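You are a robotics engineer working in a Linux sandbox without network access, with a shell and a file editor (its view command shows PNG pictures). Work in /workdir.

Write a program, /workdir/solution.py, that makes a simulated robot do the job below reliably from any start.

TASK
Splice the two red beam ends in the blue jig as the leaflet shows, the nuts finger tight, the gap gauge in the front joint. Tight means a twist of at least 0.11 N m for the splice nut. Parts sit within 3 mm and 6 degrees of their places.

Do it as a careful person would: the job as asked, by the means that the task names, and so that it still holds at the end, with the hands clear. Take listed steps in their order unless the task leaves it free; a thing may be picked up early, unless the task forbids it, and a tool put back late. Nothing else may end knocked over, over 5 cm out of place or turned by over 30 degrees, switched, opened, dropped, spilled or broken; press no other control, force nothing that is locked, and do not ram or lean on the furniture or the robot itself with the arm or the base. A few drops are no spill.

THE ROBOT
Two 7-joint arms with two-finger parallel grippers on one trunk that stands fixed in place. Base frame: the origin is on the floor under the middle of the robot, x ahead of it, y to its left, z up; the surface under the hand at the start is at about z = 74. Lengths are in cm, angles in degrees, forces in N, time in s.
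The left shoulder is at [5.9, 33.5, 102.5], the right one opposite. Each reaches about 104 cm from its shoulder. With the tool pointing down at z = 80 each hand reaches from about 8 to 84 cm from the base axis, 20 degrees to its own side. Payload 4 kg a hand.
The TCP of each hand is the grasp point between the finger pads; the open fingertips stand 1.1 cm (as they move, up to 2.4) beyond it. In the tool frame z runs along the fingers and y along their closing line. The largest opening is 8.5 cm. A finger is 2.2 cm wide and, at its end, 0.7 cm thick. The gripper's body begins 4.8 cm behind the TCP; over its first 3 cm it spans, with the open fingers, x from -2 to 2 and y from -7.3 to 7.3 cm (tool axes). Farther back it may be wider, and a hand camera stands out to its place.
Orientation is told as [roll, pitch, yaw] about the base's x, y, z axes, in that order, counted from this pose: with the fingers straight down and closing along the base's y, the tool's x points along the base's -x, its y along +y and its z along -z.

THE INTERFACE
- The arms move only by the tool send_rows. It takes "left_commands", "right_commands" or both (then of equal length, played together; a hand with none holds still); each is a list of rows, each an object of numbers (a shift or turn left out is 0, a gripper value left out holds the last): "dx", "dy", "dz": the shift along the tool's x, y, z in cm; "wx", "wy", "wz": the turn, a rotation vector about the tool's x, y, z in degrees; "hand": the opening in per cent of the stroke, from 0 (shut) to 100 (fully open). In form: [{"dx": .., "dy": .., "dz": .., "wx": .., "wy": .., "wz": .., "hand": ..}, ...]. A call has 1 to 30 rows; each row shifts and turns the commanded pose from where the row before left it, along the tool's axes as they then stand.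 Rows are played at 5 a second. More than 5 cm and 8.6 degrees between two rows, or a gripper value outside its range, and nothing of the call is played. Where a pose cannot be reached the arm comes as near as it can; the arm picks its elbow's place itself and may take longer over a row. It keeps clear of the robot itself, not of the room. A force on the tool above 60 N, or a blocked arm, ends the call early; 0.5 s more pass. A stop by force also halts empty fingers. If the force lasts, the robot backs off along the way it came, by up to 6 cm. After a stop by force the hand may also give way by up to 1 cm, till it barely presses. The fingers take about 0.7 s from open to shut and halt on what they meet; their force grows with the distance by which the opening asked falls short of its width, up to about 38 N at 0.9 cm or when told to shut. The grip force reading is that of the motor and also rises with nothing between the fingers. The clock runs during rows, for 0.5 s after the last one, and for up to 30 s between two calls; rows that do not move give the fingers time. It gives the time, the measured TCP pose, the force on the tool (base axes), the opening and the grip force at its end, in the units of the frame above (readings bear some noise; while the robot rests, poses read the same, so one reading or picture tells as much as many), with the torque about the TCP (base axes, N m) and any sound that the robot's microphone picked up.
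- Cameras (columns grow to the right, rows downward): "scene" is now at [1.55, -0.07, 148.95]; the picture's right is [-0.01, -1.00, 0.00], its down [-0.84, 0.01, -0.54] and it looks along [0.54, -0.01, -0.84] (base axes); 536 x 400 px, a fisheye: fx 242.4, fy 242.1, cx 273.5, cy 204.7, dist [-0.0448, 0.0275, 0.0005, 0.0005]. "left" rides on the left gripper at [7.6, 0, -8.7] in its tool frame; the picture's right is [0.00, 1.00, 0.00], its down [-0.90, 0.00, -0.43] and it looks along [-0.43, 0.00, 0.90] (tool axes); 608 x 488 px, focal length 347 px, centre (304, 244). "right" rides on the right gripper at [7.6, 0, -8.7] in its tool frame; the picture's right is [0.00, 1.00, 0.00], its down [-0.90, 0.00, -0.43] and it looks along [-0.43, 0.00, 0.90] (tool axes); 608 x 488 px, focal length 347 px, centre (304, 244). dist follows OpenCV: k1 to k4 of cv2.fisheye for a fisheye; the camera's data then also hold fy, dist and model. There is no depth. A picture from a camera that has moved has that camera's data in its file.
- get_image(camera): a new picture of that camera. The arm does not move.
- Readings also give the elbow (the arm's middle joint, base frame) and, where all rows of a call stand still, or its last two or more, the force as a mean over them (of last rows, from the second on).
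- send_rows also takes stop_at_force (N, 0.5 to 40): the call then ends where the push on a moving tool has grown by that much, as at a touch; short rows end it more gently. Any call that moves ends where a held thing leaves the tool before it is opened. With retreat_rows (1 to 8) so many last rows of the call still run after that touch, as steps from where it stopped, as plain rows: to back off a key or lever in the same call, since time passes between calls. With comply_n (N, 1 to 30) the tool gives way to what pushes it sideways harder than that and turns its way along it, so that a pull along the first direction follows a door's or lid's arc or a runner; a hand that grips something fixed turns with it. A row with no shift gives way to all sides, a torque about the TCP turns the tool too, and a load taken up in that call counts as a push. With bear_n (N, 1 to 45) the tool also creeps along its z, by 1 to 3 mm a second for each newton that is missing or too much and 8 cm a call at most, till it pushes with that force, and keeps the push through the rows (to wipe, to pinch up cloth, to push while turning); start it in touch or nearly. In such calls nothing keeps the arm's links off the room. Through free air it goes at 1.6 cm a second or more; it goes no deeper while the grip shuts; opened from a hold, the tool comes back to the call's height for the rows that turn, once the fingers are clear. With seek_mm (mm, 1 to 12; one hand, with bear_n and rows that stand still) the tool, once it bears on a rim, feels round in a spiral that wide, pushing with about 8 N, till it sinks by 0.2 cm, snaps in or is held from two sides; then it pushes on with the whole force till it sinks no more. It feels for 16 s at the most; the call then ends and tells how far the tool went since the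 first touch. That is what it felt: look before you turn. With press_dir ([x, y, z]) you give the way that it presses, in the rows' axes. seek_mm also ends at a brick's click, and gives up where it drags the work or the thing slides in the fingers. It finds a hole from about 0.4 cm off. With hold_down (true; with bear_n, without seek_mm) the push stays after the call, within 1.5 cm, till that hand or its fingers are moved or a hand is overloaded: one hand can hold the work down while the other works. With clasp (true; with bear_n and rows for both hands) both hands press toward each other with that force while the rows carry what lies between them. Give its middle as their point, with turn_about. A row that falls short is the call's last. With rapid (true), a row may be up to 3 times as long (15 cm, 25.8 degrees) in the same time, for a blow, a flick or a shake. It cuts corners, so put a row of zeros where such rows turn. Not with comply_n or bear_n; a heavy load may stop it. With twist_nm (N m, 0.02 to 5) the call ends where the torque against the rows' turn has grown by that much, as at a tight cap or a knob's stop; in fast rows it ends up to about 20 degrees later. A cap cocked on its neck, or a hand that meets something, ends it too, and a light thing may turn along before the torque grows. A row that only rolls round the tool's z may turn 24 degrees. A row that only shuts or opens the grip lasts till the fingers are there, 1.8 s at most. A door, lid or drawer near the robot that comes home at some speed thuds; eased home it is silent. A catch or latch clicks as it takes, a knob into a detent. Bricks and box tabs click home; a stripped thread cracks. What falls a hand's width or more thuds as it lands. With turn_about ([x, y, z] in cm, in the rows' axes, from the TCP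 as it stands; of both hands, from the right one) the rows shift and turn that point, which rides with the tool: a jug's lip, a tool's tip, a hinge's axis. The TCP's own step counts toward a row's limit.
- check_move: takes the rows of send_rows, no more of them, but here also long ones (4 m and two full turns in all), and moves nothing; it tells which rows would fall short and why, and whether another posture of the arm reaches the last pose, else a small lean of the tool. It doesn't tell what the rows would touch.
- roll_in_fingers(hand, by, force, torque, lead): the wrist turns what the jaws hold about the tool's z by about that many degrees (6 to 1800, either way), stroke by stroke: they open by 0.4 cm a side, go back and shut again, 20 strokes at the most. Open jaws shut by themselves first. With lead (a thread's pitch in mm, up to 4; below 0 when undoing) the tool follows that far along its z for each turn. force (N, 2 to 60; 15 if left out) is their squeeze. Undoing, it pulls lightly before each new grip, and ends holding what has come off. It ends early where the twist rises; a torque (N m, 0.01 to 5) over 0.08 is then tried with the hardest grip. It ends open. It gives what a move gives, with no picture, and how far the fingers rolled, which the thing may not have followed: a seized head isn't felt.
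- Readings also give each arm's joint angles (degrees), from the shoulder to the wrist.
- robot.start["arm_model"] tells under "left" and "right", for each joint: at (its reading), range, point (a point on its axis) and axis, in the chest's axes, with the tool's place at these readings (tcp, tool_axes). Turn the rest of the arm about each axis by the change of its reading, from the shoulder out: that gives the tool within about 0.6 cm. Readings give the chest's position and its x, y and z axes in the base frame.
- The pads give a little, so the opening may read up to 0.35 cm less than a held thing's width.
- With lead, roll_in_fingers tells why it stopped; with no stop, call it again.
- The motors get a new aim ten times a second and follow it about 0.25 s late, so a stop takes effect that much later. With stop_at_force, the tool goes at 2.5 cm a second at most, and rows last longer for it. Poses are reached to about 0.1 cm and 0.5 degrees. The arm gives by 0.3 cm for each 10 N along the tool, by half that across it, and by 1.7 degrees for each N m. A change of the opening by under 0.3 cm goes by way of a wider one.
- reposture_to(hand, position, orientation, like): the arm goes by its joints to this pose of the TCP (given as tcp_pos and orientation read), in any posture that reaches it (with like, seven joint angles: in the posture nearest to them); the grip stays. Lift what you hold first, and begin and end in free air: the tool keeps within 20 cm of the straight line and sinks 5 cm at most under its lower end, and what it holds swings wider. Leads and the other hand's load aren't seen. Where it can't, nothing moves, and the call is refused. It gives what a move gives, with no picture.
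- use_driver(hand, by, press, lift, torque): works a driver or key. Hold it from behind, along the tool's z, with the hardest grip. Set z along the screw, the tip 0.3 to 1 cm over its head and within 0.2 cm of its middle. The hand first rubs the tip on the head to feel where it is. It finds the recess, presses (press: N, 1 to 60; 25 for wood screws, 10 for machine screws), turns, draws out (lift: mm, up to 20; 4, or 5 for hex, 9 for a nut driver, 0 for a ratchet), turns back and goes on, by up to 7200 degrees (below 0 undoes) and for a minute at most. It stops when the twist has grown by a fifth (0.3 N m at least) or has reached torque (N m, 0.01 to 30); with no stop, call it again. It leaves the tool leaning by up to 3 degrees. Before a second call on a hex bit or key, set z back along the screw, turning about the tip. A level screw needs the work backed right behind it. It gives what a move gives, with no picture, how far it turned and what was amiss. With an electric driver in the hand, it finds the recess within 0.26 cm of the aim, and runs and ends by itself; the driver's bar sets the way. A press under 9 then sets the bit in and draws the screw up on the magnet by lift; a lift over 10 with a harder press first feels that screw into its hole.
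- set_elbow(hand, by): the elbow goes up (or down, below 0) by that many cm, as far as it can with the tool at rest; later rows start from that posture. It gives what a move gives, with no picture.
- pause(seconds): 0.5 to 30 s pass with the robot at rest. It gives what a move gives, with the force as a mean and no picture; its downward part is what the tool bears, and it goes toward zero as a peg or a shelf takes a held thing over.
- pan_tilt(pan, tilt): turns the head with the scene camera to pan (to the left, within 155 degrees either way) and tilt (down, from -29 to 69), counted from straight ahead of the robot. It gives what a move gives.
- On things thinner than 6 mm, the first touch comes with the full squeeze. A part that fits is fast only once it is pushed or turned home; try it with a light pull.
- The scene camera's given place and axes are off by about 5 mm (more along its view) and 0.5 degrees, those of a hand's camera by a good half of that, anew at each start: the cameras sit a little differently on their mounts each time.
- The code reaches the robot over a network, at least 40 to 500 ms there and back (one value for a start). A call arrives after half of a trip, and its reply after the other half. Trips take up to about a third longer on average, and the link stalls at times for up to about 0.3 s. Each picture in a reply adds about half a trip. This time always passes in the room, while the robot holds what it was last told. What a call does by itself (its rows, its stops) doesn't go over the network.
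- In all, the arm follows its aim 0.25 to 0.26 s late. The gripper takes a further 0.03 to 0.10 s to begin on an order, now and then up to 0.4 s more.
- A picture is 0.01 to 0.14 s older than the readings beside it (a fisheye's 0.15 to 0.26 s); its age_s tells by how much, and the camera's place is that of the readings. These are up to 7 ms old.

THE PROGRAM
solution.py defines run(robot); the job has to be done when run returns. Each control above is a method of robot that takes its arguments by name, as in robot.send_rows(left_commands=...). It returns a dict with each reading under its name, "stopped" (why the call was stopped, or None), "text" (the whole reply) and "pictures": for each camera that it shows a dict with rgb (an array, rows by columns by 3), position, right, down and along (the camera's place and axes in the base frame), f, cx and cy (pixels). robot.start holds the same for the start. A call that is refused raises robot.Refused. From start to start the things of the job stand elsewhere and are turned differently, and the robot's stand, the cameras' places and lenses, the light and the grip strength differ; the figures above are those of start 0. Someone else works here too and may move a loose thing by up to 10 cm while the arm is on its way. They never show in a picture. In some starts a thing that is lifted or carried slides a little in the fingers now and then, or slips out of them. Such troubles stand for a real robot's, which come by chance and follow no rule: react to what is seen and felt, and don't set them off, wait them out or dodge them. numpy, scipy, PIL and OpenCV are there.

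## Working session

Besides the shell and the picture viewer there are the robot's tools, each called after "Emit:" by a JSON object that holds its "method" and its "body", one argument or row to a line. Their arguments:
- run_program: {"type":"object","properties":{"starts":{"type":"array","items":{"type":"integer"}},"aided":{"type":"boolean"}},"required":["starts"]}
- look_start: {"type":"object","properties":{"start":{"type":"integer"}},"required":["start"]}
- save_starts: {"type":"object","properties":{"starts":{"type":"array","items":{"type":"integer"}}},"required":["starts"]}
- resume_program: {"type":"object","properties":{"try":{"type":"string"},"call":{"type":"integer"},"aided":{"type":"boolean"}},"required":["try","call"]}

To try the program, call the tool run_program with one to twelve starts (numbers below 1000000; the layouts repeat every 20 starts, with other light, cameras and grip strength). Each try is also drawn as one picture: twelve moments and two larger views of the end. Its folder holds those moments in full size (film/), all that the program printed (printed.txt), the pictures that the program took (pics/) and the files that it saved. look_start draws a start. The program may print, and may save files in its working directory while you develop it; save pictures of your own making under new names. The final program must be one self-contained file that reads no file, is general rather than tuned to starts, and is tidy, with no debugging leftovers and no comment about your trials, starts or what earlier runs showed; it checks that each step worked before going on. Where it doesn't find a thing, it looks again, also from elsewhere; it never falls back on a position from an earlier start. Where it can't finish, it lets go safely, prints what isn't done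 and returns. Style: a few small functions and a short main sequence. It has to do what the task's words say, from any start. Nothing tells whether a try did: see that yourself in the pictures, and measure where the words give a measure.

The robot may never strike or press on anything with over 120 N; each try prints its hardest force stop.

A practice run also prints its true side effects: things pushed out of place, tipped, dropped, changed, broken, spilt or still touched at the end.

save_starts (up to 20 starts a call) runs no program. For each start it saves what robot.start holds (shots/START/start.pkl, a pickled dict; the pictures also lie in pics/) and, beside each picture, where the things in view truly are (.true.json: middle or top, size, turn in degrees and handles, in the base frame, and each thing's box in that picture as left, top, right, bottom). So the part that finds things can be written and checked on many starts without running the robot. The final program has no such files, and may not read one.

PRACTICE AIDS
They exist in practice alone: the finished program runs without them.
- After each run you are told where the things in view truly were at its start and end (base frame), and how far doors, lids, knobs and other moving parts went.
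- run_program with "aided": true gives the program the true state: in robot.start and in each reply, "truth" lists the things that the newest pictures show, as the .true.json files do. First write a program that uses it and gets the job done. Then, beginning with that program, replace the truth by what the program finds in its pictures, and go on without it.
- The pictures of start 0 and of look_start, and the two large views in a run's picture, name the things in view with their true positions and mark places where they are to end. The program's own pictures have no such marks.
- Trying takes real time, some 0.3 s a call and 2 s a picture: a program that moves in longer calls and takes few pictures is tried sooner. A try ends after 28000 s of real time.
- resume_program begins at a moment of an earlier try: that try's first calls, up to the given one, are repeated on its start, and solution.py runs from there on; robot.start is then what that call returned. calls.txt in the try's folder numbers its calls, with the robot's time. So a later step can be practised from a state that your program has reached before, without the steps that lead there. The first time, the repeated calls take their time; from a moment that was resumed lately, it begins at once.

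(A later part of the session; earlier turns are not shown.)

```bash
cd /workdir && ls -la . src && cat src/a_geom.py
```

```text
.:
total 96
drwxr-xr-x  8 agent agent  4096 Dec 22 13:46 .
drwxr-xr-x 22 root  root   4096 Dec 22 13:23 ..
-rw-r--r--  1 agent agent  2389 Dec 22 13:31 base.py
-rw-r--r--  1 agent agent  5062 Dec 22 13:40 col.py
-rw-r--r--  1 agent agent  1519 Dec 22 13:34 e1.py
-rw-r--r--  1 agent agent  2125 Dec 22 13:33 geo.py
-rw-r--r--  1 agent agent   588 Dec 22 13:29 mont.py
-rw-r--r--  1 agent agent  1612 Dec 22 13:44 off.py
drwxr-xr-x  2 agent agent  4096 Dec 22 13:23 pics
drwxr-xr-x 17 agent agent  4096 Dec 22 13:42 runs
drwxr-xr-x 22 agent agent  4096 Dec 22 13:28 shots
-rw-r--r--  1 agent agent 10900 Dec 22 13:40 solution.py
drwxr-xr-x  2 agent agent  4096 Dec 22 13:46 src
drwxr-xr-x  3 agent agent  4096 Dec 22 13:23 start0
-rw-r--r--  1 agent agent   763 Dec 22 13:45 t1.py
-rw-r--r--  1 agent agent  1831 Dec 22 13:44 t2.py
-rw-r--r--  1 agent agent  1965 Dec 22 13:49 t3.py
-rw-r--r--  1 agent agent  3060 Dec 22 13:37 t_cal.py
-rw-r--r--  1 agent agent   568 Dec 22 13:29 tab.py
drwxr-xr-x  2 agent agent  4096 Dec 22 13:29 tmp
-rw-r--r--  1 agent agent   562 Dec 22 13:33 v.py

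src:
total 36
drwxr-xr-x 2 agent agent  4096 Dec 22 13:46 .
drwxr-xr-x 8 agent agent  4096 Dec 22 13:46 ..
-rw-r--r-- 1 agent agent  7434 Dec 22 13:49 a_geom.py
-rw-r--r-- 1 agent agent 10290 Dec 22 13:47 b_vision.py
-rw-r--r-- 1 agent agent  7823 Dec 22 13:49 c_find.py
"""Beam splice: find every part by fitting its edges in the hand cameras, then stack the parts by touch.

Lengths are in cm, angles in degrees; poses are 4 x 4 matrices in the base frame.
"""
import cv2
import numpy as np
from scipy import ndimage
from scipy.spatial.transform import Rotation

TABLE = 74.0
HOLES = (7.05, 2.45, -2.45, -7.05)


# ---------------------------------------------------------------- poses

def shift(x=0.0, y=0.0, z=0.0):
    pose = np.eye(4)
    pose[:3, 3] = x, y, z
    return pose


def turn(x=0.0, y=0.0, z=0.0):
    pose = np.eye(4)
    pose[:3, :3] = cv2.Rodrigues(np.radians([x, y, z]))[0]
    return pose


def rotvec(pose):
    return Rotation.from_matrix(pose[:3, :3]).as_rotvec(degrees=True)


def moved(pose, points):
    return points @ pose[:3, :3].T + pose[:3, 3]


def placed(pose, position):
    pose = pose.copy()
    pose[:3, 3] = position
    return pose


def yaw_of(pose):
    return np.degrees(np.arctan2(-pose[0, 1], pose[1, 1]))


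def tilt_of(pose):
    return np.degrees(np.arccos(np.clip(pose[2, 2], -1, 1)))


def wrap(angle, period=360.0):
    return (angle + period / 2) % period - period / 2


def unit(vectors):
    return vectors / (norm(vectors, axis=-1, keepdims=True) + 1e-9)


def apart(a, b):
    return norm(a[:2, 3] - b[:2, 3])


def grid(*axes):
    return np.stack(np.meshgrid(*axes, indexing="ij"), -1).reshape(-1, len(axes))


inv, norm = np.linalg.inv, np.linalg.norm
DOWN = turn(y=180)


# ---------------------------------------------------------------- shapes

class Prism:
    """A convex outline drawn up from z = low to z = high."""

    def __init__(self, outline, low, high):
        self.outline, self.low, self.high = np.array(outline, float), low, high
        self.sides = np.roll(self.outline, -1, 0) - self.outline
        self.normals = unit(self.sides[:, ::-1] * [1, -1])
        self.offsets = (self.normals * self.outline).sum(1)
        self.middle = self.outline.mean(0)
        self.radius = norm(self.outline[0] - self.middle) if len(outline) > 8 else None

    def distance(self, points):
        x, y, z = points[..., 0], points[..., 1], points[..., 2]
        if self.radius:
            walls = [np.hypot(x - self.middle[0], y - self.middle[1]) - self.radius]
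        else:
            walls = [x * n[0] + y * n[1] - d for n, d in zip(self.normals, self.offsets)]
        return np.maximum.reduce(walls + [self.low - z, z - self.high])

    def edges(self, step):
        """Rows of point, direction and radius; a radius marks the outline of a round wall."""
        def spread(length):
            count = max(1, round(length / step))
            return (np.arange(count) + 0.5) / count
        heights = self.low + (self.high - self.low) * spread(self.high - self.low)
        rows = [[*(corner + t * side), z, *unit(side), 0, 0] for corner, side in zip(self.outline, self.sides)
                for t in spread(norm(side)) for z in (self.low, self.high)]
        if self.radius:
            return rows + [[*self.middle, z, 0, 0, 1, r] for z in heights for r in (self.radius, -self.radius)]
        return rows + [[*corner, z, 0, 0, 1, 0] for corner in self.outline for z in heights]


def box(length, width, low, high, x=0.0, y=0.0):
    return Prism(np.array([[1, 1], [-1, 1], [-1, -1], [1, -1]]) * [length / 2, width / 2] + [x, y], low, high)


def disc(width, low, high, x=0.0, y=0.0, corners=20):
    angles = np.arange(corners) * 2 * np.pi / corners
    radius = width / 2 / np.cos(np.pi / corners)
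    return Prism(radius * np.c_[np.cos(angles), np.sin(angles)] + [x, y], low, high)


def hexagon(width, low, high, x=0.0, y=0.0):
    return disc(width, low, high, x, y, 6)


def screw(width, low, x, y):
    return disc(width, low, low + 0.2, x, y, 12), disc(0.68 * width, low + 0.2, low + 0.42 * width, x, y, 9)


class Shape:
    """Prisms with holes; period is the turn about z after which the shape looks the same."""

    def __init__(self, name, solids, holes=(), period=360, step=0.3):
        self.name, self.solids, self.holes, self.period, self.step = name, solids, holes, period, step
        rows = [row for prism in solids for row in prism.edges(step)]
        rows += [row for prism in holes for row in prism.edges(0.3) if not row[5]]
        rows = np.array(rows)
        self.points, self.directions, self.radii = rows[:, :3], rows[:, 3:6], rows[:, 6:]
        self.size = norm(self.points, axis=1).max()

    def distance(self, points):
        inside = np.minimum.reduce([prism.distance(points) for prism in self.solids])
        return np.maximum.reduce([inside] + [-prism.distance(points) for prism in self.holes])

    def foot(self, pose):
        """How far the lowest point lies under the middle."""
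        return -(self.points @ pose[2, :3]).min()

    def hides(self, points, eye):
        reach = np.geomspace(0.08, min(1.5 * self.size, 7), 12)[:, None, None]
        return (self.distance(points + reach * unit(eye - points)) < -0.012).any(0)

    def seen_from(self, eye):
        """The points and directions of the edges that an eye sees, all in the shape's own frame."""
        points = self.points + self.radii * unit(np.cross(self.directions, eye - self.points))
        seen = ~self.hides(points, eye)
        return points[seen], self.directions[seen]


BOLT = Shape("bolt", [hexagon(1.88, -1.88, -1.13), disc(1.17, -1.13, 1.62), disc(0.98, 1.62, 1.88)], period=60)
NUT = Shape("nut", [hexagon(1.9, -0.5, 0.5)], [disc(1.24, -0.5, 0.5)], 60)
WASHER = Shape("washer", [disc(2.4, -0.12, 0.12, corners=28)], [disc(1.3, -0.12, 0.12)], 15)
PLATE = Shape("cover plate", [box(5, 18.4, -0.3, 0.3)], [disc(1.35, -0.3, 0.3, y=y) for y in HOLES], 180, 0.6)
BEAM = Shape("beam end", [box(0.55, 9, -2.75, 2.75, x) for x in (4.725, -4.725)] + [box(9.4, 9, -0.2, 0.2)],
             [disc(1.35, -0.2, 0.2, y=y) for y in (2.3, -2.3)], 180, 0.6)
GAUGE = Shape("gap gauge", [box(1.7, 3.2, -1.4, 1.4)], [box(0.66, 3.2, -1.4, 0)], 180)
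JIG = Shape("jig", [box(13.95, 24.95, 0, 0.95), box(4.35, 18.95, 0.95, 2.9)]
            + [part for x, y in grid([5.7, -5.7], [11.2, -11.2]) for part in screw(1.5, 1, x, y)],
            [hexagon(2.05, 2.25, 2.9, y=y) for y in HOLES], 180, 0.8)
BOARD = Shape("board", [box(19, 23, 0, 0.8), *screw(1.05, 0.8, 8.7, 10.7), *screw(1.05, 0.8, -8.7, -10.7)]
              + [box(2.5, 1.5, 0.8, 1.6, -6.2, y) for y in (7.5, 2.5, -2.5, -7.5)], step=0.8)
RACK = Shape("rack", [box(15, 14.4, 0, 0.6), box(14, 1.6, 0.6, 2, y=4.65), box(14, 1.6, 0.6, 2, y=-4.65),
                      *screw(1.05, 0.6, 0, 0)], period=180, step=0.8)
LEAFLET = Shape("leaflet", [box(30, 45, -6, 0, x=15)], step=3)

# The ways in which a part may lie: its tilt and the step in which its heading is tried.
RESTS = {
    BOLT: [turn(z=a) for a in range(0, 60, 12)] + [turn(z=a) @ shift(y=-0.6) @ turn(x=97) for a in range(0, 360, 12)],
    NUT: [turn(z=a) for a in range(0, 60, 12)] + [turn(z=a) @ turn(x=34) for a in range(0, 360, 18)]
    + [turn(z=a) @ turn(x=90) for a in range(0, 180, 15)],
    WASHER: [turn()] + [turn(z=a) @ turn(x=27) for a in range(0, 360, 30)],
    GAUGE: [turn(z=a) @ rest for rest in (turn(), turn(y=90), turn(x=90)) for a in range(0, 360, 10)][18:],
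    PLATE: [turn(z=a) @ shift(y=HOLES[1]) for a in range(0, 360, 4)],
    BEAM: [turn(z=a) for a in range(0, 180, 5)],
    BOARD: [turn(z=a) for a in range(-24, 25, 3)],
    RACK: [turn(z=a) for a in range(-24, 25, 3)],
}
```

```bash
cd /workdir && cat src/b_vision.py
```

```text
# ---------------------------------------------------------------- the hand's own shape

def finger_reach(width):
    """How far the fingertips stand beyond the TCP at an opening."""
    return float(np.interp(width, [0, 1.3, 2.45, 3.2, 4.1, 5.05, 6, 7.2, 8.5],
                           [2.4, 2.43, 2.4, 2.33, 2.23, 2.09, 1.88, 1.56, 1.09]))


def finger_points(width, side):
    """Points on the skin of one finger and its links, in the tool frame."""
    ups = np.array([0, 0.4, 0.8, 1.2, 1.6, 2.2, 2.9, 3.6, 4.4, 5.4, 6.5])
    thick = np.interp(ups, [0, 1.6, 2.2, 3.6, 4.4, 6.5], [0.72, 0.75, 1.2, 1.5, 2.7, 3.3])
    half = np.interp(ups, [3.6, 4.4, 6.5], [1.1, 1.5, 2.0])
    return np.array([[x * h, side * (width / 2 + y * t), finger_reach(width) - up]
                     for up, t, h in zip(ups, thick, half) for x, y in grid([-1, -0.5, 0, 0.5, 1], [0, 0.5, 1])])


HAND_BODY = np.vstack([
    grid([-2, 0, 2], np.linspace(-7, 7, 9), [-4.8, -7.8]),
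    grid([-4.6, 0, 4.6], [-4.6, 0, 4.6], [-9, -13, -18, -24, -31]),
    grid([8.5], [-4.6, 0, 4.6], [-13, -18]),
    moved(shift(7.6, 0, -8.7) @ turn(y=-25.5), grid([-2.3, 0, 2.3], [-2.3, 0, 2.3], [0.2, -2.8])),
])


# ---------------------------------------------------------------- pictures

def lookup(image, pixels, order=cv2.INTER_LINEAR):
    return cv2.remap(image, pixels.astype(np.float32), None, order)


class View:
    """A picture of a hand camera, with its edges worked out and the fingers masked."""

    def __init__(self, picture, mount, tool, width):
        self.rgb, self.focus = picture["rgb"], picture["f"]
        self.centre = np.array([picture["cx"], picture["cy"]]) - 0.5
        self.told = np.eye(4)
        self.told[:3] = np.column_stack([picture[key] for key in ("right", "down", "along", "position")])
        self.pose = self.told @ mount
        free = np.ones(self.rgb.shape[:2], np.float32)
        free[-40:] = 0
        for side in (1, -1):
            for section in np.lib.stride_tricks.sliding_window_view(finger_points(width, side), (30, 3))[::15, 0]:
                cv2.fillConvexPoly(free, cv2.convexHull(self.project(moved(tool, section)).astype(np.int32)), 0)
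        self.free = cv2.erode(free, np.ones((9, 9)), borderValue=0)
        smooth = cv2.GaussianBlur(np.sqrt(self.rgb.astype(np.float32) + 8) * 20, (0, 0), 0.8)
        self.gx, self.gy = cv2.Scharr(smooth, -1, 1, 0) / 32, cv2.Scharr(smooth, -1, 0, 1) / 32
        doubled = np.dstack([(self.gx ** 2 - self.gy ** 2).sum(2), (2 * self.gx * self.gy).sum(2)])
        power = norm(doubled, axis=2)
        floor = max(10 * np.median(power[self.free > 0]), 14)
        self.lines = doubled * (self.free / (power + floor + 0.7 * cv2.GaussianBlur(power, (0, 0), 1.5)))[..., None]
        self.blurs = {0: self.lines}

    def project(self, points):
        local = (points - self.pose[:3, 3]) @ self.pose[:3, :3]
        return self.centre + self.focus * local[..., :2] / np.maximum(local[..., 2:], 0.1)

    def shows(self, points):
        return lookup(self.free, self.project(points).reshape(1, -1, 2))[0] > 0.99

    def field(self, blur):
        """Edge directions as doubled angles, so that dark-to-bright equals bright-to-dark."""
        if blur not in self.blurs:
            self.blurs[blur] = cv2.GaussianBlur(self.lines, (0, 0), blur)
        return self.blurs[blur]

    def overlook(self, things):
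        """Masks the edges of known things, so that they are not taken for something else."""
        for thing in things:
            if thing.shape is LEAFLET:
                continue
            points, normals = self.outline(thing.shape, thing.pose)
            if thing.shape is BOARD:
                bare = abs(points).max(1) > 8.4
                points, normals = points[bare], normals[bare]
            points = moved(thing.pose, points)
            half = 0.55 * thing.shape.step * self.focus / norm(points - self.pose[:3, 3], axis=1, keepdims=True)
            middles, along = self.project(points), half * normals[:, ::-1] * [1, -1]
            cv2.polylines(self.free, np.stack([middles - along, middles + along], 1).round().astype(np.int32), False, 0, 3)
        self.lines *= self.free[..., None]
        self.blurs = {0: self.lines}
        return self

    def outline(self, shape, pose, others=()):
        """The shape's visible edge points in its own frame, with their normals in the picture."""
        eye = self.pose[:3, 3]
        points, directions = shape.seen_from(moved(inv(pose), eye))
        for other in others:
            seen = ~other.shape.hides(moved(inv(other.pose) @ pose, points), moved(inv(other.pose), eye))
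            points, directions = points[seen], directions[seen]
        along = self.project(moved(pose, points + 0.01 * directions)) - self.project(moved(pose, points))
        long = norm(along, axis=1) > 0.003 * self.focus / norm(eye - pose[:3, 3])
        return points[long], unit(along[long])[:, ::-1] * [1, -1]

    def nearest_edges(self, shape, pose, reach, others=()):
        """Edge points of the shape, the picture's edges within reach pixels of them, and the normals."""
        points, normals = self.outline(shape, pose, others)
        if not len(points):
            return points, normals, normals
        pixels, steps = self.project(moved(pose, points)), np.arange(-reach - 0.5, reach + 0.6, 0.5)
        across = pixels[:, None] + steps[:, None] * normals[:, None]
        gx, gy = lookup(self.gx, across, cv2.INTER_CUBIC), lookup(self.gy, across, cv2.INTER_CUBIC)
        slope = norm(gx * normals[:, None, :1] + gy * normals[:, None, 1:], axis=2)
        aligned = (slope ** 2 > 0.75 * (gx ** 2 + gy ** 2).sum(2))[:, 1:-1]
        before, at, after = slope[:, :-2], slope[:, 1:-1], slope[:, 2:]
        merit = (aligned & (at >= before) & (at > after) & (at > 2.5)) * at / (at + 10) * np.exp(-(steps[1:-1] / reach) ** 2)
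        offsets = steps[1:-1] + 0.25 * (before - after) / np.minimum(before - 2 * at + after, -1e-6)
        found = pixels + np.take_along_axis(offsets, merit.argmax(1)[:, None], 1) * normals
        good = (merit.max(1) > 0) & self.shows(moved(pose, points))
        return points[good], found[good], normals[good]


# ---------------------------------------------------------------- fitting shapes to pictures

class Thing:
    def __init__(self, shape, pose, score=1.0):
        self.shape, self.pose, self.score = shape, pose, score

    def distance(self, points):
        return self.shape.distance(moved(inv(self.pose), points))


def agreement(shape, pose, views, offsets=np.zeros((1, 3)), blur=0, others=()):
    """For each offset of the pose, the share of the shape's edges that the pictures show."""
    total, weight, full = 0.0, 0.0, 1.0
    for view in views:
        points, normals = view.outline(shape, pose, others)
        if len(points):
            thin = len(points) // 70 + 1 if blur else 1
            pixels = view.project(moved(pose, points[::thin]) + offsets[:, None])
            nx, ny = normals[::thin].T
            field = lookup(view.field(blur), pixels)
            total = total + field[..., 0] @ (nx * nx - ny * ny) + field[..., 1] @ (2 * nx * ny)
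            weight = weight + lookup(view.free, pixels).sum(1)
            full = max(full, len(nx))
    return total / np.maximum(weight, full) + np.zeros(len(offsets))


def solve(errors, count, scale, stiffness):
    """A few robust Gauss-Newton steps from zero; stiffness holds back what the errors leave open."""
    start = errors(np.zeros(count))
    slopes = np.column_stack([(errors(step) - start) / 1e-3 for step in np.eye(count) * 1e-3])
    change = np.zeros(count)
    for _ in range(5):
        weighted = slopes.T / (1 + ((start + slopes @ change) / scale) ** 2)
        change = -np.linalg.solve(weighted @ slopes + np.diag(stiffness), weighted @ start)
    return change


def nudged(pose, change):
    return placed(turn(*change[3:6]) @ pose, pose[:3, 3] + change[:3])


def misfit(views, pose, edges):
    return np.concatenate([((view.project(moved(pose, points)) - found) * normals).sum(1)
                           for view, (points, found, normals) in zip(views, edges)])


FREE = np.array([20, 20, 20, 0.03, 0.03, 0.03])
LEVEL = np.array([20, 20, 1e12, 1e12, 1e12, 0.03])


def fit(shape, pose, views, stiffness=FREE, reaches=(5, 4, 3, 2, 2), others=()):
    """The pose drawn onto the pictures' edges."""
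    for reach in reaches:
        edges = [view.nearest_edges(shape, pose, reach, others) for view in views]
        pose = nudged(pose, solve(lambda c: misfit(views, nudged(pose, c), edges), 6, reach / 4, stiffness))
    return Thing(shape, pose, float(agreement(shape, pose, views, others=others)[0]))


def search(shape, poses, views, offsets, blur, keep=1, others=()):
    """The best few of the poses, each at the best of the offsets."""
    found = []
    for pose in poses:
        scores = agreement(shape, pose, views, offsets, blur, others)
        found.append((scores.max(), shift(*offsets[scores.argmax()]) @ pose))
    return [pose for _, pose in sorted(found, key=lambda item: -item[0])[:keep]]


def around(reach, step, heights=(0,)):
    steps = np.arange(-reach, reach + step / 2, step)
    return grid(steps, steps, heights)


def best(things):
    return max(things, key=lambda thing: thing.score, default=None)


def fit_mount(views, jig):
    """The camera's true seat on the hand and the jig's pose, from pictures taken from all sides."""
    mount = np.eye(4)

    def seat(change):
        for view in views:
            view.pose = view.told @ nudged(mount, change)
        return nudged(mount, change)

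    def errors(change):
        seat(change[6:])
        return misfit(views, nudged(jig, change), edges)

    edges = []
    for view in views:
        own = search(JIG, [jig @ turn(z=yaw) for yaw in (-1.5, 0, 1.5)], [view], around(1.5, 0.15), 1.5)[0]
        edges.append(view.nearest_edges(JIG, fit(JIG, own, [view], FREE * 300).pose, 2))
    for reach in (4, 3, 2, 2, 2):
        change = solve(errors, 12, 3 if reach == 4 else reach / 5, np.r_[LEVEL, FREE])
        jig, mount = nudged(jig, change), seat(change[6:])
        edges = [view.nearest_edges(JIG, jig, reach) for view in views]
    return mount, Thing(JIG, jig, float(agreement(JIG, jig, views)[0]))
```

```bash
cd /workdir && cat src/c_find.py && cat col.py
```

```text
# ---------------------------------------------------------------- finding things on the table

CELL = 0.4
SURE = 0.38


def clearance(things, points):
    """The least distance of the points from the table and the things."""
    middle = points.mean(0)
    span = norm(points - middle, axis=1).max()
    near = [thing for thing in things if norm(thing.pose[:3, 3] - middle) < thing.shape.size + span + 3]
    return min([points[:, 2].min() - TABLE] + [thing.distance(points).min() for thing in near])


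def floors(things, spot):
    """The heights of the surfaces at and around a spot."""
    heights = TABLE + np.arange(0, 7, 0.05)
    columns = (around(0.9, 0.9, heights - 0.025) + [spot[0], spot[1], 0]).reshape(9, -1, 3)
    solid = np.any([columns[..., 2] < TABLE] + [thing.distance(columns) < 0 for thing in things], axis=0)
    return np.unique((solid * heights).max(1))


def nearest_views(views, spot, count):
    seeing = [view for view in views if view.shows(around(1, 1) + spot).mean() > 0.3]
    return sorted(seeing, key=lambda view: norm(view.pose[:3, 3] - spot))[:count]


def settled(thing, views, heights, others=()):
    """The fit made exact: a part that seems to lie level does so, on one of the heights."""
    shape, pose = thing.shape, thing.pose
    if pose[2, 2] < 0 and shape not in (BOLT, GAUGE):
        pose = pose @ turn(x=180)
    rises = np.array(heights) + shape.foot(turn()) - pose[2, 3]
    if tilt_of(pose) < 22 and abs(rises).min() < 0.5:
        level = shift(*pose[:3, 3]) @ shift(z=rises[abs(rises).argmin()]) @ turn(z=yaw_of(pose))
        level = fit(shape, level, views, LEVEL, (3, 2, 2), others)
        if level.score > thing.score - 0.04 or tilt_of(pose) * shape.size < 8:
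            return Thing(shape, level.pose, max(level.score, thing.score) + 0.02)
    return Thing(shape, pose, thing.score)


def identify(shapes, spot, reach, views, known):
    """The one of the shapes that fits the pictures best within reach of a spot, resting on what is known."""
    screens = [thing for thing in known if thing.shape in (PLATE, BEAM) and norm(thing.pose[:3, 3] - spot) < 13]
    found = []
    for shape in shapes:
        heights = {BOARD: [TABLE], RACK: [TABLE], PLATE: [TABLE, TABLE + 1, TABLE + 2], BEAM: [TABLE, TABLE + 1]}.get(shape) or floors(known, spot)
        poses = [shift(spot[0], spot[1], shape.foot(rest)) @ rest for rest in RESTS[shape]]
        step, blur = (0.2, 1.3) if shape.size < 3 else (0.5, 3)
        for pose in search(shape, poses, views, around(reach, step, heights), blur, 3, screens):
            found.append(settled(fit(shape, pose, views, others=screens), views, heights, screens))
    return best(thing for thing in found if thing.shape.size > 3
                or abs(clearance(known, moved(thing.pose, thing.shape.points))) < 0.28)


def colour_masks(rgb):
    """Which places of a top view show which material, with the grey of the table as white."""
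    red, green, blue = np.moveaxis(rgb / np.median(rgb[rgb.sum(2) > 0], axis=0), 2, 0)
    return {JIG: (blue > 1.6 * red) & (blue > 0.6),
            BEAM: (red > 1.6 * green) & (green < 1.5 * blue) & (red > 0.4),
            GAUGE: (green > 2.1 * blue) & (red < 1.6 * green) & (green > 0.7),
            BOARD: (red > 1.45 * blue) & (red < 1.5 * green) & (green < 2.1 * blue) & (red > 0.5),
            LEAFLET: np.minimum(red, blue) > 1.35}


def top_view(views, cells, height, value):
    """Something that the pictures hold, drawn from above; the nearest cameras count most."""
    points = np.dstack([cells, np.full(cells.shape[:2], height)])
    weights = [(lookup(view.free, view.project(points)) * (30 / norm(points - view.pose[:3, 3], axis=2)) ** 10)[..., None]
               for view in views]
    total = sum(weight * np.atleast_3d(lookup(value(view), view.project(points))) for view, weight in zip(views, weights))
    return total / (sum(weights) + 1e-9)


def peaks(values, cells, width, least):
    """The spots where the values, averaged over a width, are greatest; the strongest first."""
    values = ndimage.gaussian_filter(values.astype(float), width / CELL / 3.5, mode="constant")
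    tops = (values == ndimage.maximum_filter(values, 5)) & (values > least)
    return cells[tops][np.argsort(-values[tops])]


def clutter(view):
    """High where edges of all directions come together, as at a small part or a hole."""
    return cv2.GaussianBlur(norm(view.lines, axis=2), (0, 0), 7) - norm(view.field(7), axis=2)


def find_leaflet(views, cells, jig):
    white = colour_masks(top_view(views, cells, TABLE + 0.3, lambda view: view.rgb))[LEAFLET]
    offset = cells - jig.pose[:2, 3]
    labels, count = ndimage.label(ndimage.binary_closing(white & (offset[..., 0] > 7) & (abs(offset[..., 1]) < 50)))
    sizes = np.bincount(labels.ravel(), minlength=2)[1:]
    if sizes.max() * CELL ** 2 < 100:
        return []
    points, feet = cells[labels == sizes.argmax() + 1], []
    for yaw in np.arange(-35, 35, 0.5):
        local = points @ turn(z=yaw)[:2, :2]
        feet.append((local[local[:, 0] < np.percentile(local[:, 0], 0.2) + 1], yaw))
    foot, yaw = max(feet, key=lambda item: len(item[0]))
    middle = shift(np.median(foot[:, 0]) - 0.6, (foot[:, 1].min() + foot[:, 1].max()) / 2, TABLE)
    return [Thing(LEAFLET, turn(z=yaw) @ middle @ turn(y=-63))]


def behind(leaflet, spot):
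    _, across, out = moved(inv(leaflet.pose), spot)
    return out < 0.5 and abs(across) < 22 - 0.3 * out


def gather(shapes, spots, reach, views, known, least, most=99):
    """What lies at the spots, each thing once, as far as it is not one of the known things."""
    found = []
    for spot in spots:
        spot = np.r_[spot, TABLE + 1.5]
        taken = any(thing.distance(np.r_[spot[:2], thing.pose[2, 3]]) < 0.5 for thing in found if thing.score > SURE)
        if taken or any(behind(thing, spot) for thing in known if thing.shape is LEAFLET):
            continue
        thing = identify(shapes, spot, reach, nearest_views(views, spot, 3), known)
        rivals = [other for other in found if thing and overlap(thing, other)]
        if thing and thing.score > max([least] + [other.score for other in rivals]):
            found = [other for other in found if other not in rivals] + [thing]
        if sum(thing.score > SURE for thing in found) == most:
            break
    return sorted(found, key=lambda thing: -thing.score)[:most]


def overlap(a, b):
    return apart(a.pose, b.pose) < 1.5 or b.distance(moved(a.pose, 0.8 * a.shape.points)).min() < -0.03


def find_things(views, cells, known):
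    """Everything else that the pictures show; the first of the known things is the jig."""
    things = list(known)
    masks = colour_masks(top_view(views, cells, TABLE + 2, lambda view: view.rgb))

    def add(shapes, spots, reach, least, most=99):
        things.extend(gather(shapes, spots, reach, views, things, least, most))

    def cluttered(height):
        for view in views:
            view.overlook(things)
        return peaks(top_view(views, cells, TABLE + height, clutter)[..., 0], cells, 1, 0.025)[:45]

    things += find_leaflet(views, cells, known[0])
    if not any(thing.shape is BOARD for thing in known):
        add([BOARD], peaks(masks[BOARD], cells, 22, 0.5)[:1], 2.5, 0.25)
    add([BEAM], peaks(masks[BEAM], cells, 10, 0.5), 2.5, 0.3, 2)
    add([GAUGE], peaks(masks[GAUGE], cells, 3, 0.3), 1.4, 0.25, 1)
    add([PLATE], sorted(cluttered(2.3), key=lambda spot: -spot[1]), 1, 0.3, 2)
    if not any(thing.shape is RACK for thing in known):
        board = [norm(cells - thing.pose[:2, 3], axis=2) < 17 for thing in things if thing.shape is BOARD]
        add([RACK], peaks(masks[BOARD] & ~np.any(board, axis=0), cells, 16, 0.05)[:1], 5, 0.15)
    add([BOLT, NUT, WASHER], cluttered(1.3), 1.4, 0.18)
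    return things[len(known):]
import pickle,time
class Arm:
    def __init__(self, robot, side):
        self.robot, self.side = robot, side
        self.sign = 1 if side == "left" else -1
        self.shoulder = np.array([5.9, 33.3 * self.sign, 102.5])
        self.read(robot.start)
    def read(self, reply):
        self.pose = shift(*reply[self.side + "_tcp_pos"])
        self.pose[:3, :3] = Rotation.from_euler("xyz", reply[self.side + "_orientation"], degrees=True).as_matrix() @ DOWN[:3, :3]
        self.width = reply[self.side + "_gripper_width"]
        self.force = np.array(reply[self.side + "_contact_force"])
        self.joints=reply[self.side+'_joint angles']; self.t=reply['time']
        return reply["stopped"]
    def posture(self, pose):
        reach = pose[:3, 3] - 31 * pose[:3, 2] - self.shoulder
        span = norm(reach)
        along = min((span ** 2 + 42.1 ** 2 - 31.4 ** 2) / (2 * span), 42.1)
        up = unit(np.cross(reach, np.cross([0, 0, 1], reach)))
        forearm = unit(reach * (1 - along / span) - up * np.sqrt(42.1 ** 2 - along ** 2)) @ pose[:3, :3]
        return span, np.degrees(np.arccos(forearm[2])), np.degrees(np.arctan2(-forearm[1], forearm[0]))
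    def reaches(self, pose):
        span, bend, roll = self.posture(pose)
        return 28 < span < 71 and 15 < bend < 112 and abs(roll) < 155
    def path(self, start, end):
        def parts(pose):
            axis = np.cross([0, 0, -1], pose[:3, 2])
            lean = unit(axis) * (180 - tilt_of(pose))
            return np.r_[pose[:3, 3], lean, yaw_of(turn(*-lean) @ pose)]
        a, b = parts(start), parts(end)
        rolled = self.posture(start)[2] - self.posture(end)[2]
        b[6] = a[6] + rolled + wrap(b[6] - a[6] - rolled)
        count = int(max(norm((b - a)[:3]) / 4, norm((b - a)[3:]) / 7)) + 1
        return [shift(*s[:3]) @ turn(*s[3:6]) @ turn(z=s[6]) @ DOWN for s in np.linspace(a, b, count + 1)[1:]]
    def follow(self, poses, **options):
        steps = [inv(a) @ b for a, b in zip([self.pose] + poses, poses)]
        rows = [dict(zip(("dx", "dy", "dz", "wx", "wy", "wz"), map(float, [*s[:3, 3], *rotvec(s)]))) for s in steps]
        for first in range(0, len(rows), 30):
            stop = self.read(self.robot.send_rows(**{self.side + "_commands": rows[first:first + 30]}, **options))
            if stop:
                print('STOP',stop); return stop
    def go(self,pose):
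        self.follow(self.path(self.pose,pose)+[pose])
        e=inv(pose)@self.pose
        print(self.side,self.t,pose[:3,3].round(1),round(yaw_of(pose)),'err %.2f %.1f'%(norm(e[:3,3]),norm(rotvec(e))),np.round(self.posture(pose)),self.joints)
    def park(self):
        self.read(self.robot.reposture_to(hand=self.side,position=[42,52*self.sign,102],orientation=[0,0,90*self.sign],like=[-27,15,0,97,0,68,117]))
        print('park',self.t,self.joints)
    def view(self,spot,yaw,height,pitch=0):
        axis=unit(np.cross([0,0,1],self.shoulder-spot))
        for lean in (0,8,16,24,32,40):
            pose=shift(*spot)@turn(*axis*lean)@turn(z=yaw)@turn(y=pitch)@DOWN@shift(z=-height)
            if self.reaches(pose): return pose
    def azimuth(self,spot): return np.degrees(np.arctan2(spot[1]-self.shoulder[1],spot[0]-self.shoulder[0]))
def run(robot):
    t0=time.time()
    L,R=Arm(robot,'left'),Arm(robot,'right'); D=[]; truth={}
    def snap(A,tag):
        r=robot.get_image(camera=A.side if A else 'scene'); P=list(r['pictures'].values())[0]
        P.update(tag=tag,side=A.side if A else 'scene',tool=A.pose if A else None); D.append(P)
        for t in r['truth']: truth[(t['name'],)+tuple(np.round(t['centre']))]=t
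        P['truth']=r['truth']
    def see(A,tag,*a):
        p=A.view(np.array(a[0],float),*a[1:])
        if p is None: print('no view',tag,a); return
        A.go(p); snap(A,tag)
    pl=[t['centre'] for t in robot.start['truth'] if t['name']=='cover plate']
    J=np.array([max(p[0] for p in pl)+7,round(pl[0][1])-27,74])
    L.park();R.park(); robot.pan_tilt(pan=0,tilt=52); robot.pause(seconds=.5); snap(None,'scene')
    for dx,dy in ((-12,20),(-12,42),(6,42),(6,20)): see(L,'survey',J+[dx,dy,0],L.azimuth(J+[dx,dy,0])+40,22)
    for psi,h in ((45,22),(100,13),(160,22),(225,13),(290,20)): see(L,'cal',J+[-2,4,0],L.azimuth(J)+psi,h)
    L.park()
    for psi,h in ((70,20),(135,13),(200,22),(260,13),(315,22)): see(R,'cal',J+[-2,-4,0],R.azimuth(J)+psi,h)
    for dx,dy in ((-13,2),(-13,-18),(-13,-40),(-3,-30),(7,-42),(7,-20),(6,0)): see(R,'survey',J+[dx,dy,0],R.azimuth(J+[dx,dy,0])-35,22)
    parts=[t for t in truth.values() if t['name'].startswith('splice')]
    odd=[t for t in parts if t['tilt']>3]+[t for t in parts if t['tilt']<=3 and t['name']=='splice nut' and t['centre'][2]<74.7][:1]+[t for t in parts if t['tilt']<=3 and t['name']=='splice bolt'][:1]
    for t in odd:
        for psi in (-30,-100): see(R,('close',t['name'],t['centre'],t['yaw'],t['tilt']),t['centre'],R.azimuth(t['centre'])+psi,8)
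    pickle.dump(dict(D=D,J=J,truth=list(truth.values())),open('data.pkl','wb'))
    print('real',time.time()-t0,t0); print(' '*3000)
```

```bash
cd /workdir && cat off.py t3.py mont.py v.py; ls runs start0 start0/pics
```

```text
import glob,pickle,time,sys
for f in ('a_geom','b_vision','c_find'):
    try: exec(open(f'src/{f}.py').read())
    except FileNotFoundError: pass
from mont import *
np.set_printoptions(suppress=True,precision=2,linewidth=200)
def data(s,verbose=False):
    d=pickle.load(open(glob.glob(f'runs/00[67]_start{s}/data.pkl')[0],'rb')); M={}
    for side in ('left','right'):
        V=[View(P,np.eye(4),P['tool'],8.5) for P in d['D'] if P['side']==side and (P['tag']=='cal' or P['tag']=='survey' and norm(P['tool'][:2,3]-d['J'][:2])<24)]
        t=time.time();M[side],jig=fit_mount(V,shift(*d['J']))
        if verbose: print(s,side,M[side][:3,3],rotvec(M[side]),jig.pose[:3,3],'%.2f %.2f'%(yaw_of(jig.pose),jig.score),'%.1fs'%(time.time()-t))
    d['jig']=jig; d['V']=[]
    for P in d['D'][1:]:
        v=View(P,M[P['side']],P['tool'],8.5); v.tag=P['tag']; v.side=P['side']; d['V'].append(v)
    return d
def draw(v,things,sc=3,crop=None,mask=False,gamma=1):
    im=cv2.resize((255*(v.rgb/255)**gamma).astype('uint8'),None,fx=sc,fy=sc,interpolation=cv2.INTER_CUBIC)
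    if mask: cv2.drawContours(im,[c*sc for c in cv2.findContours(v.free.astype('uint8'),cv2.RETR_LIST,cv2.CHAIN_APPROX_SIMPLE)[0]],-1,(255,0,255),1)
    for t in things:
        p,n=v.outline(t.shape,t.pose)
        for u in v.project(moved(t.pose,p)): cv2.circle(im,tuple(np.round((u+.5)*sc-.5).astype(int)),1,(0,255,0),-1)
    im=Image.fromarray(im)
    if crop:
        c=v.project(things[0].pose[:3,3])*sc; im=im.crop((int(c[0])-crop*sc,int(c[1])-crop*sc,int(c[0])+crop*sc,int(c[1])+crop*sc))
    return im
STARTS=[1,3,4,8,12,13,15,16,17,18,19]
from off import *
from multiprocessing import Pool
cv2.setNumThreads(1)
def one(s):
    d=data(s); V=[v for v in d['V'] if v.tag in('survey','cal')]; jig=d['jig']
    cells=grid(np.arange(-22,30,CELL),np.arange(-58,58,CELL)).reshape(130,-1,2)+jig.pose[:2,3]
    t=time.time(); F=find_things(V,cells,[jig]); fx=[jig]+[x for x in F if x.shape in (BOARD,RACK)]; F=[x for x in F if x not in fx]; out=[f'== {s} {time.time()-t:.0f}s '+' '.join(f'{x.shape.name} {x.pose[:2,3]-d["J"][:2]} {yaw_of(x.pose):.1f} {x.score:.2f};' for x in fx[1:]+F[:1])]
    ok=[];used=set()
    for T in d['truth']:
        if T['name']=='leaflet': continue
        m=[x for x in F if norm(x.pose[:3,3]-T['centre'])<1.2]
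        used|=set(map(id,m))
        if not m: out.append(f'  MISS {T["name"]} {T["centre"]} {T["tilt"]}'); continue
        x=m[0]; e=norm(x.pose[:3,3]-T['centre']); dt=abs(tilt_of(x.pose)-T['tilt']); dy=abs(wrap(yaw_of(x.pose)-T['yaw']-90,x.shape.period)) if T['tilt']==0 and x.shape is not WASHER else 0
        if x.shape.name not in T['name'] or e>.25 or dt>6 or dy>4: out.append(f'  BAD {T["name"]} {T["centre"]} T{T["tilt"]} as {x.shape.name} e{e:.2f} dt{dt:.0f} dy{dy:.0f} s{x.score:.2f}')
        else: ok.append(f'{x.shape.name[:2]}{x.score*100:.0f}')
    out.append('  '+' '.join(sorted(ok)))
    for x in F[1:]:
        if id(x) not in used and x.score>.25: out.append(f'  extra {x.shape.name} {x.pose[:3,3]-d["J"]} T{tilt_of(x.pose):.0f} s{x.score:.2f}')
    C=[v for v in d['V'] if v.tag[0]=='close']
    for a,b in zip(C[::2],C[1::2]):
        x=identify([BOLT,NUT,WASHER],np.array(a.tag[2])+[.4,-.4,0],1.4,[a.overlook(fx),b.overlook(fx)],fx)
        out.append(f'  close {a.tag[1]} T{a.tag[4]}: '+(f'{x.shape.name} {x.pose[:3,3]-a.tag[2]} T{tilt_of(x.pose):.0f} dy{wrap(yaw_of(x.pose)-a.tag[3]-90,60):.0f} s{x.score:.2f}' if x else 'None'))
    return '\n'.join(out)
for o in Pool(2).imap(one,[int(a) for a in sys.argv[1:]] or STARTS): print(o,flush=True)
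import sys
from PIL import Image
def mont(files,out,cols,scale=1,crop=None):
    ims=[Image.open(f).convert('RGB') if isinstance(f,str) else f for f in files]
    if crop: ims=[i.crop(crop) for i in ims]
    ims=[i.resize((int(i.width*scale),int(i.height*scale)),Image.LANCZOS) for i in ims]
    w=max(i.width for i in ims);h=max(i.height for i in ims)
    M=Image.new('RGB',(w*cols,h*((len(ims)+cols-1)//cols)))
    for k,i in enumerate(ims): M.paste(i,(k%cols*w,k//cols*h))
    M.save(out)
if __name__=='__main__':
    mont(sys.argv[4:],sys.argv[1],int(sys.argv[2]),float(sys.argv[3]))
import sys,glob
from mont import *; from geo import *
run=sorted(glob.glob(f'runs/{int(sys.argv[1]):03d}_*'))[0]
cols=int(sys.argv[2]); sc=float(sys.argv[3])
def get(n):
    crop=None
    if ':' in n: n,c=n.split(':'); crop=tuple(map(int,c.split(',')))
    f=f'{run}/{n}.pkl' if not n[0].isdigit() else glob.glob(f'{run}/pics/{int(n):03d}_*.png')[0]
    im=Image.fromarray(load(f)['rgb'])
    return im.crop(crop) if crop else im
ims=[get(n) for n in sys.argv[4:] if n!='rot']
if 'rot' in sys.argv: ims=[i.rotate(180) for i in ims]
mont(ims,'tmp/a.png',cols,sc)
runs:
002_start1
003_start0
004_start0
005_start0
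006_start15
006_start17
006_start3
007_start1
007_start12
007_start13
007_start16
007_start18
007_start19
007_start4
007_start8

start0:
pics

start0/pics:
000_left.json
000_left.png
000_right.json
000_right.png
000_scene.json
000_scene.png
```

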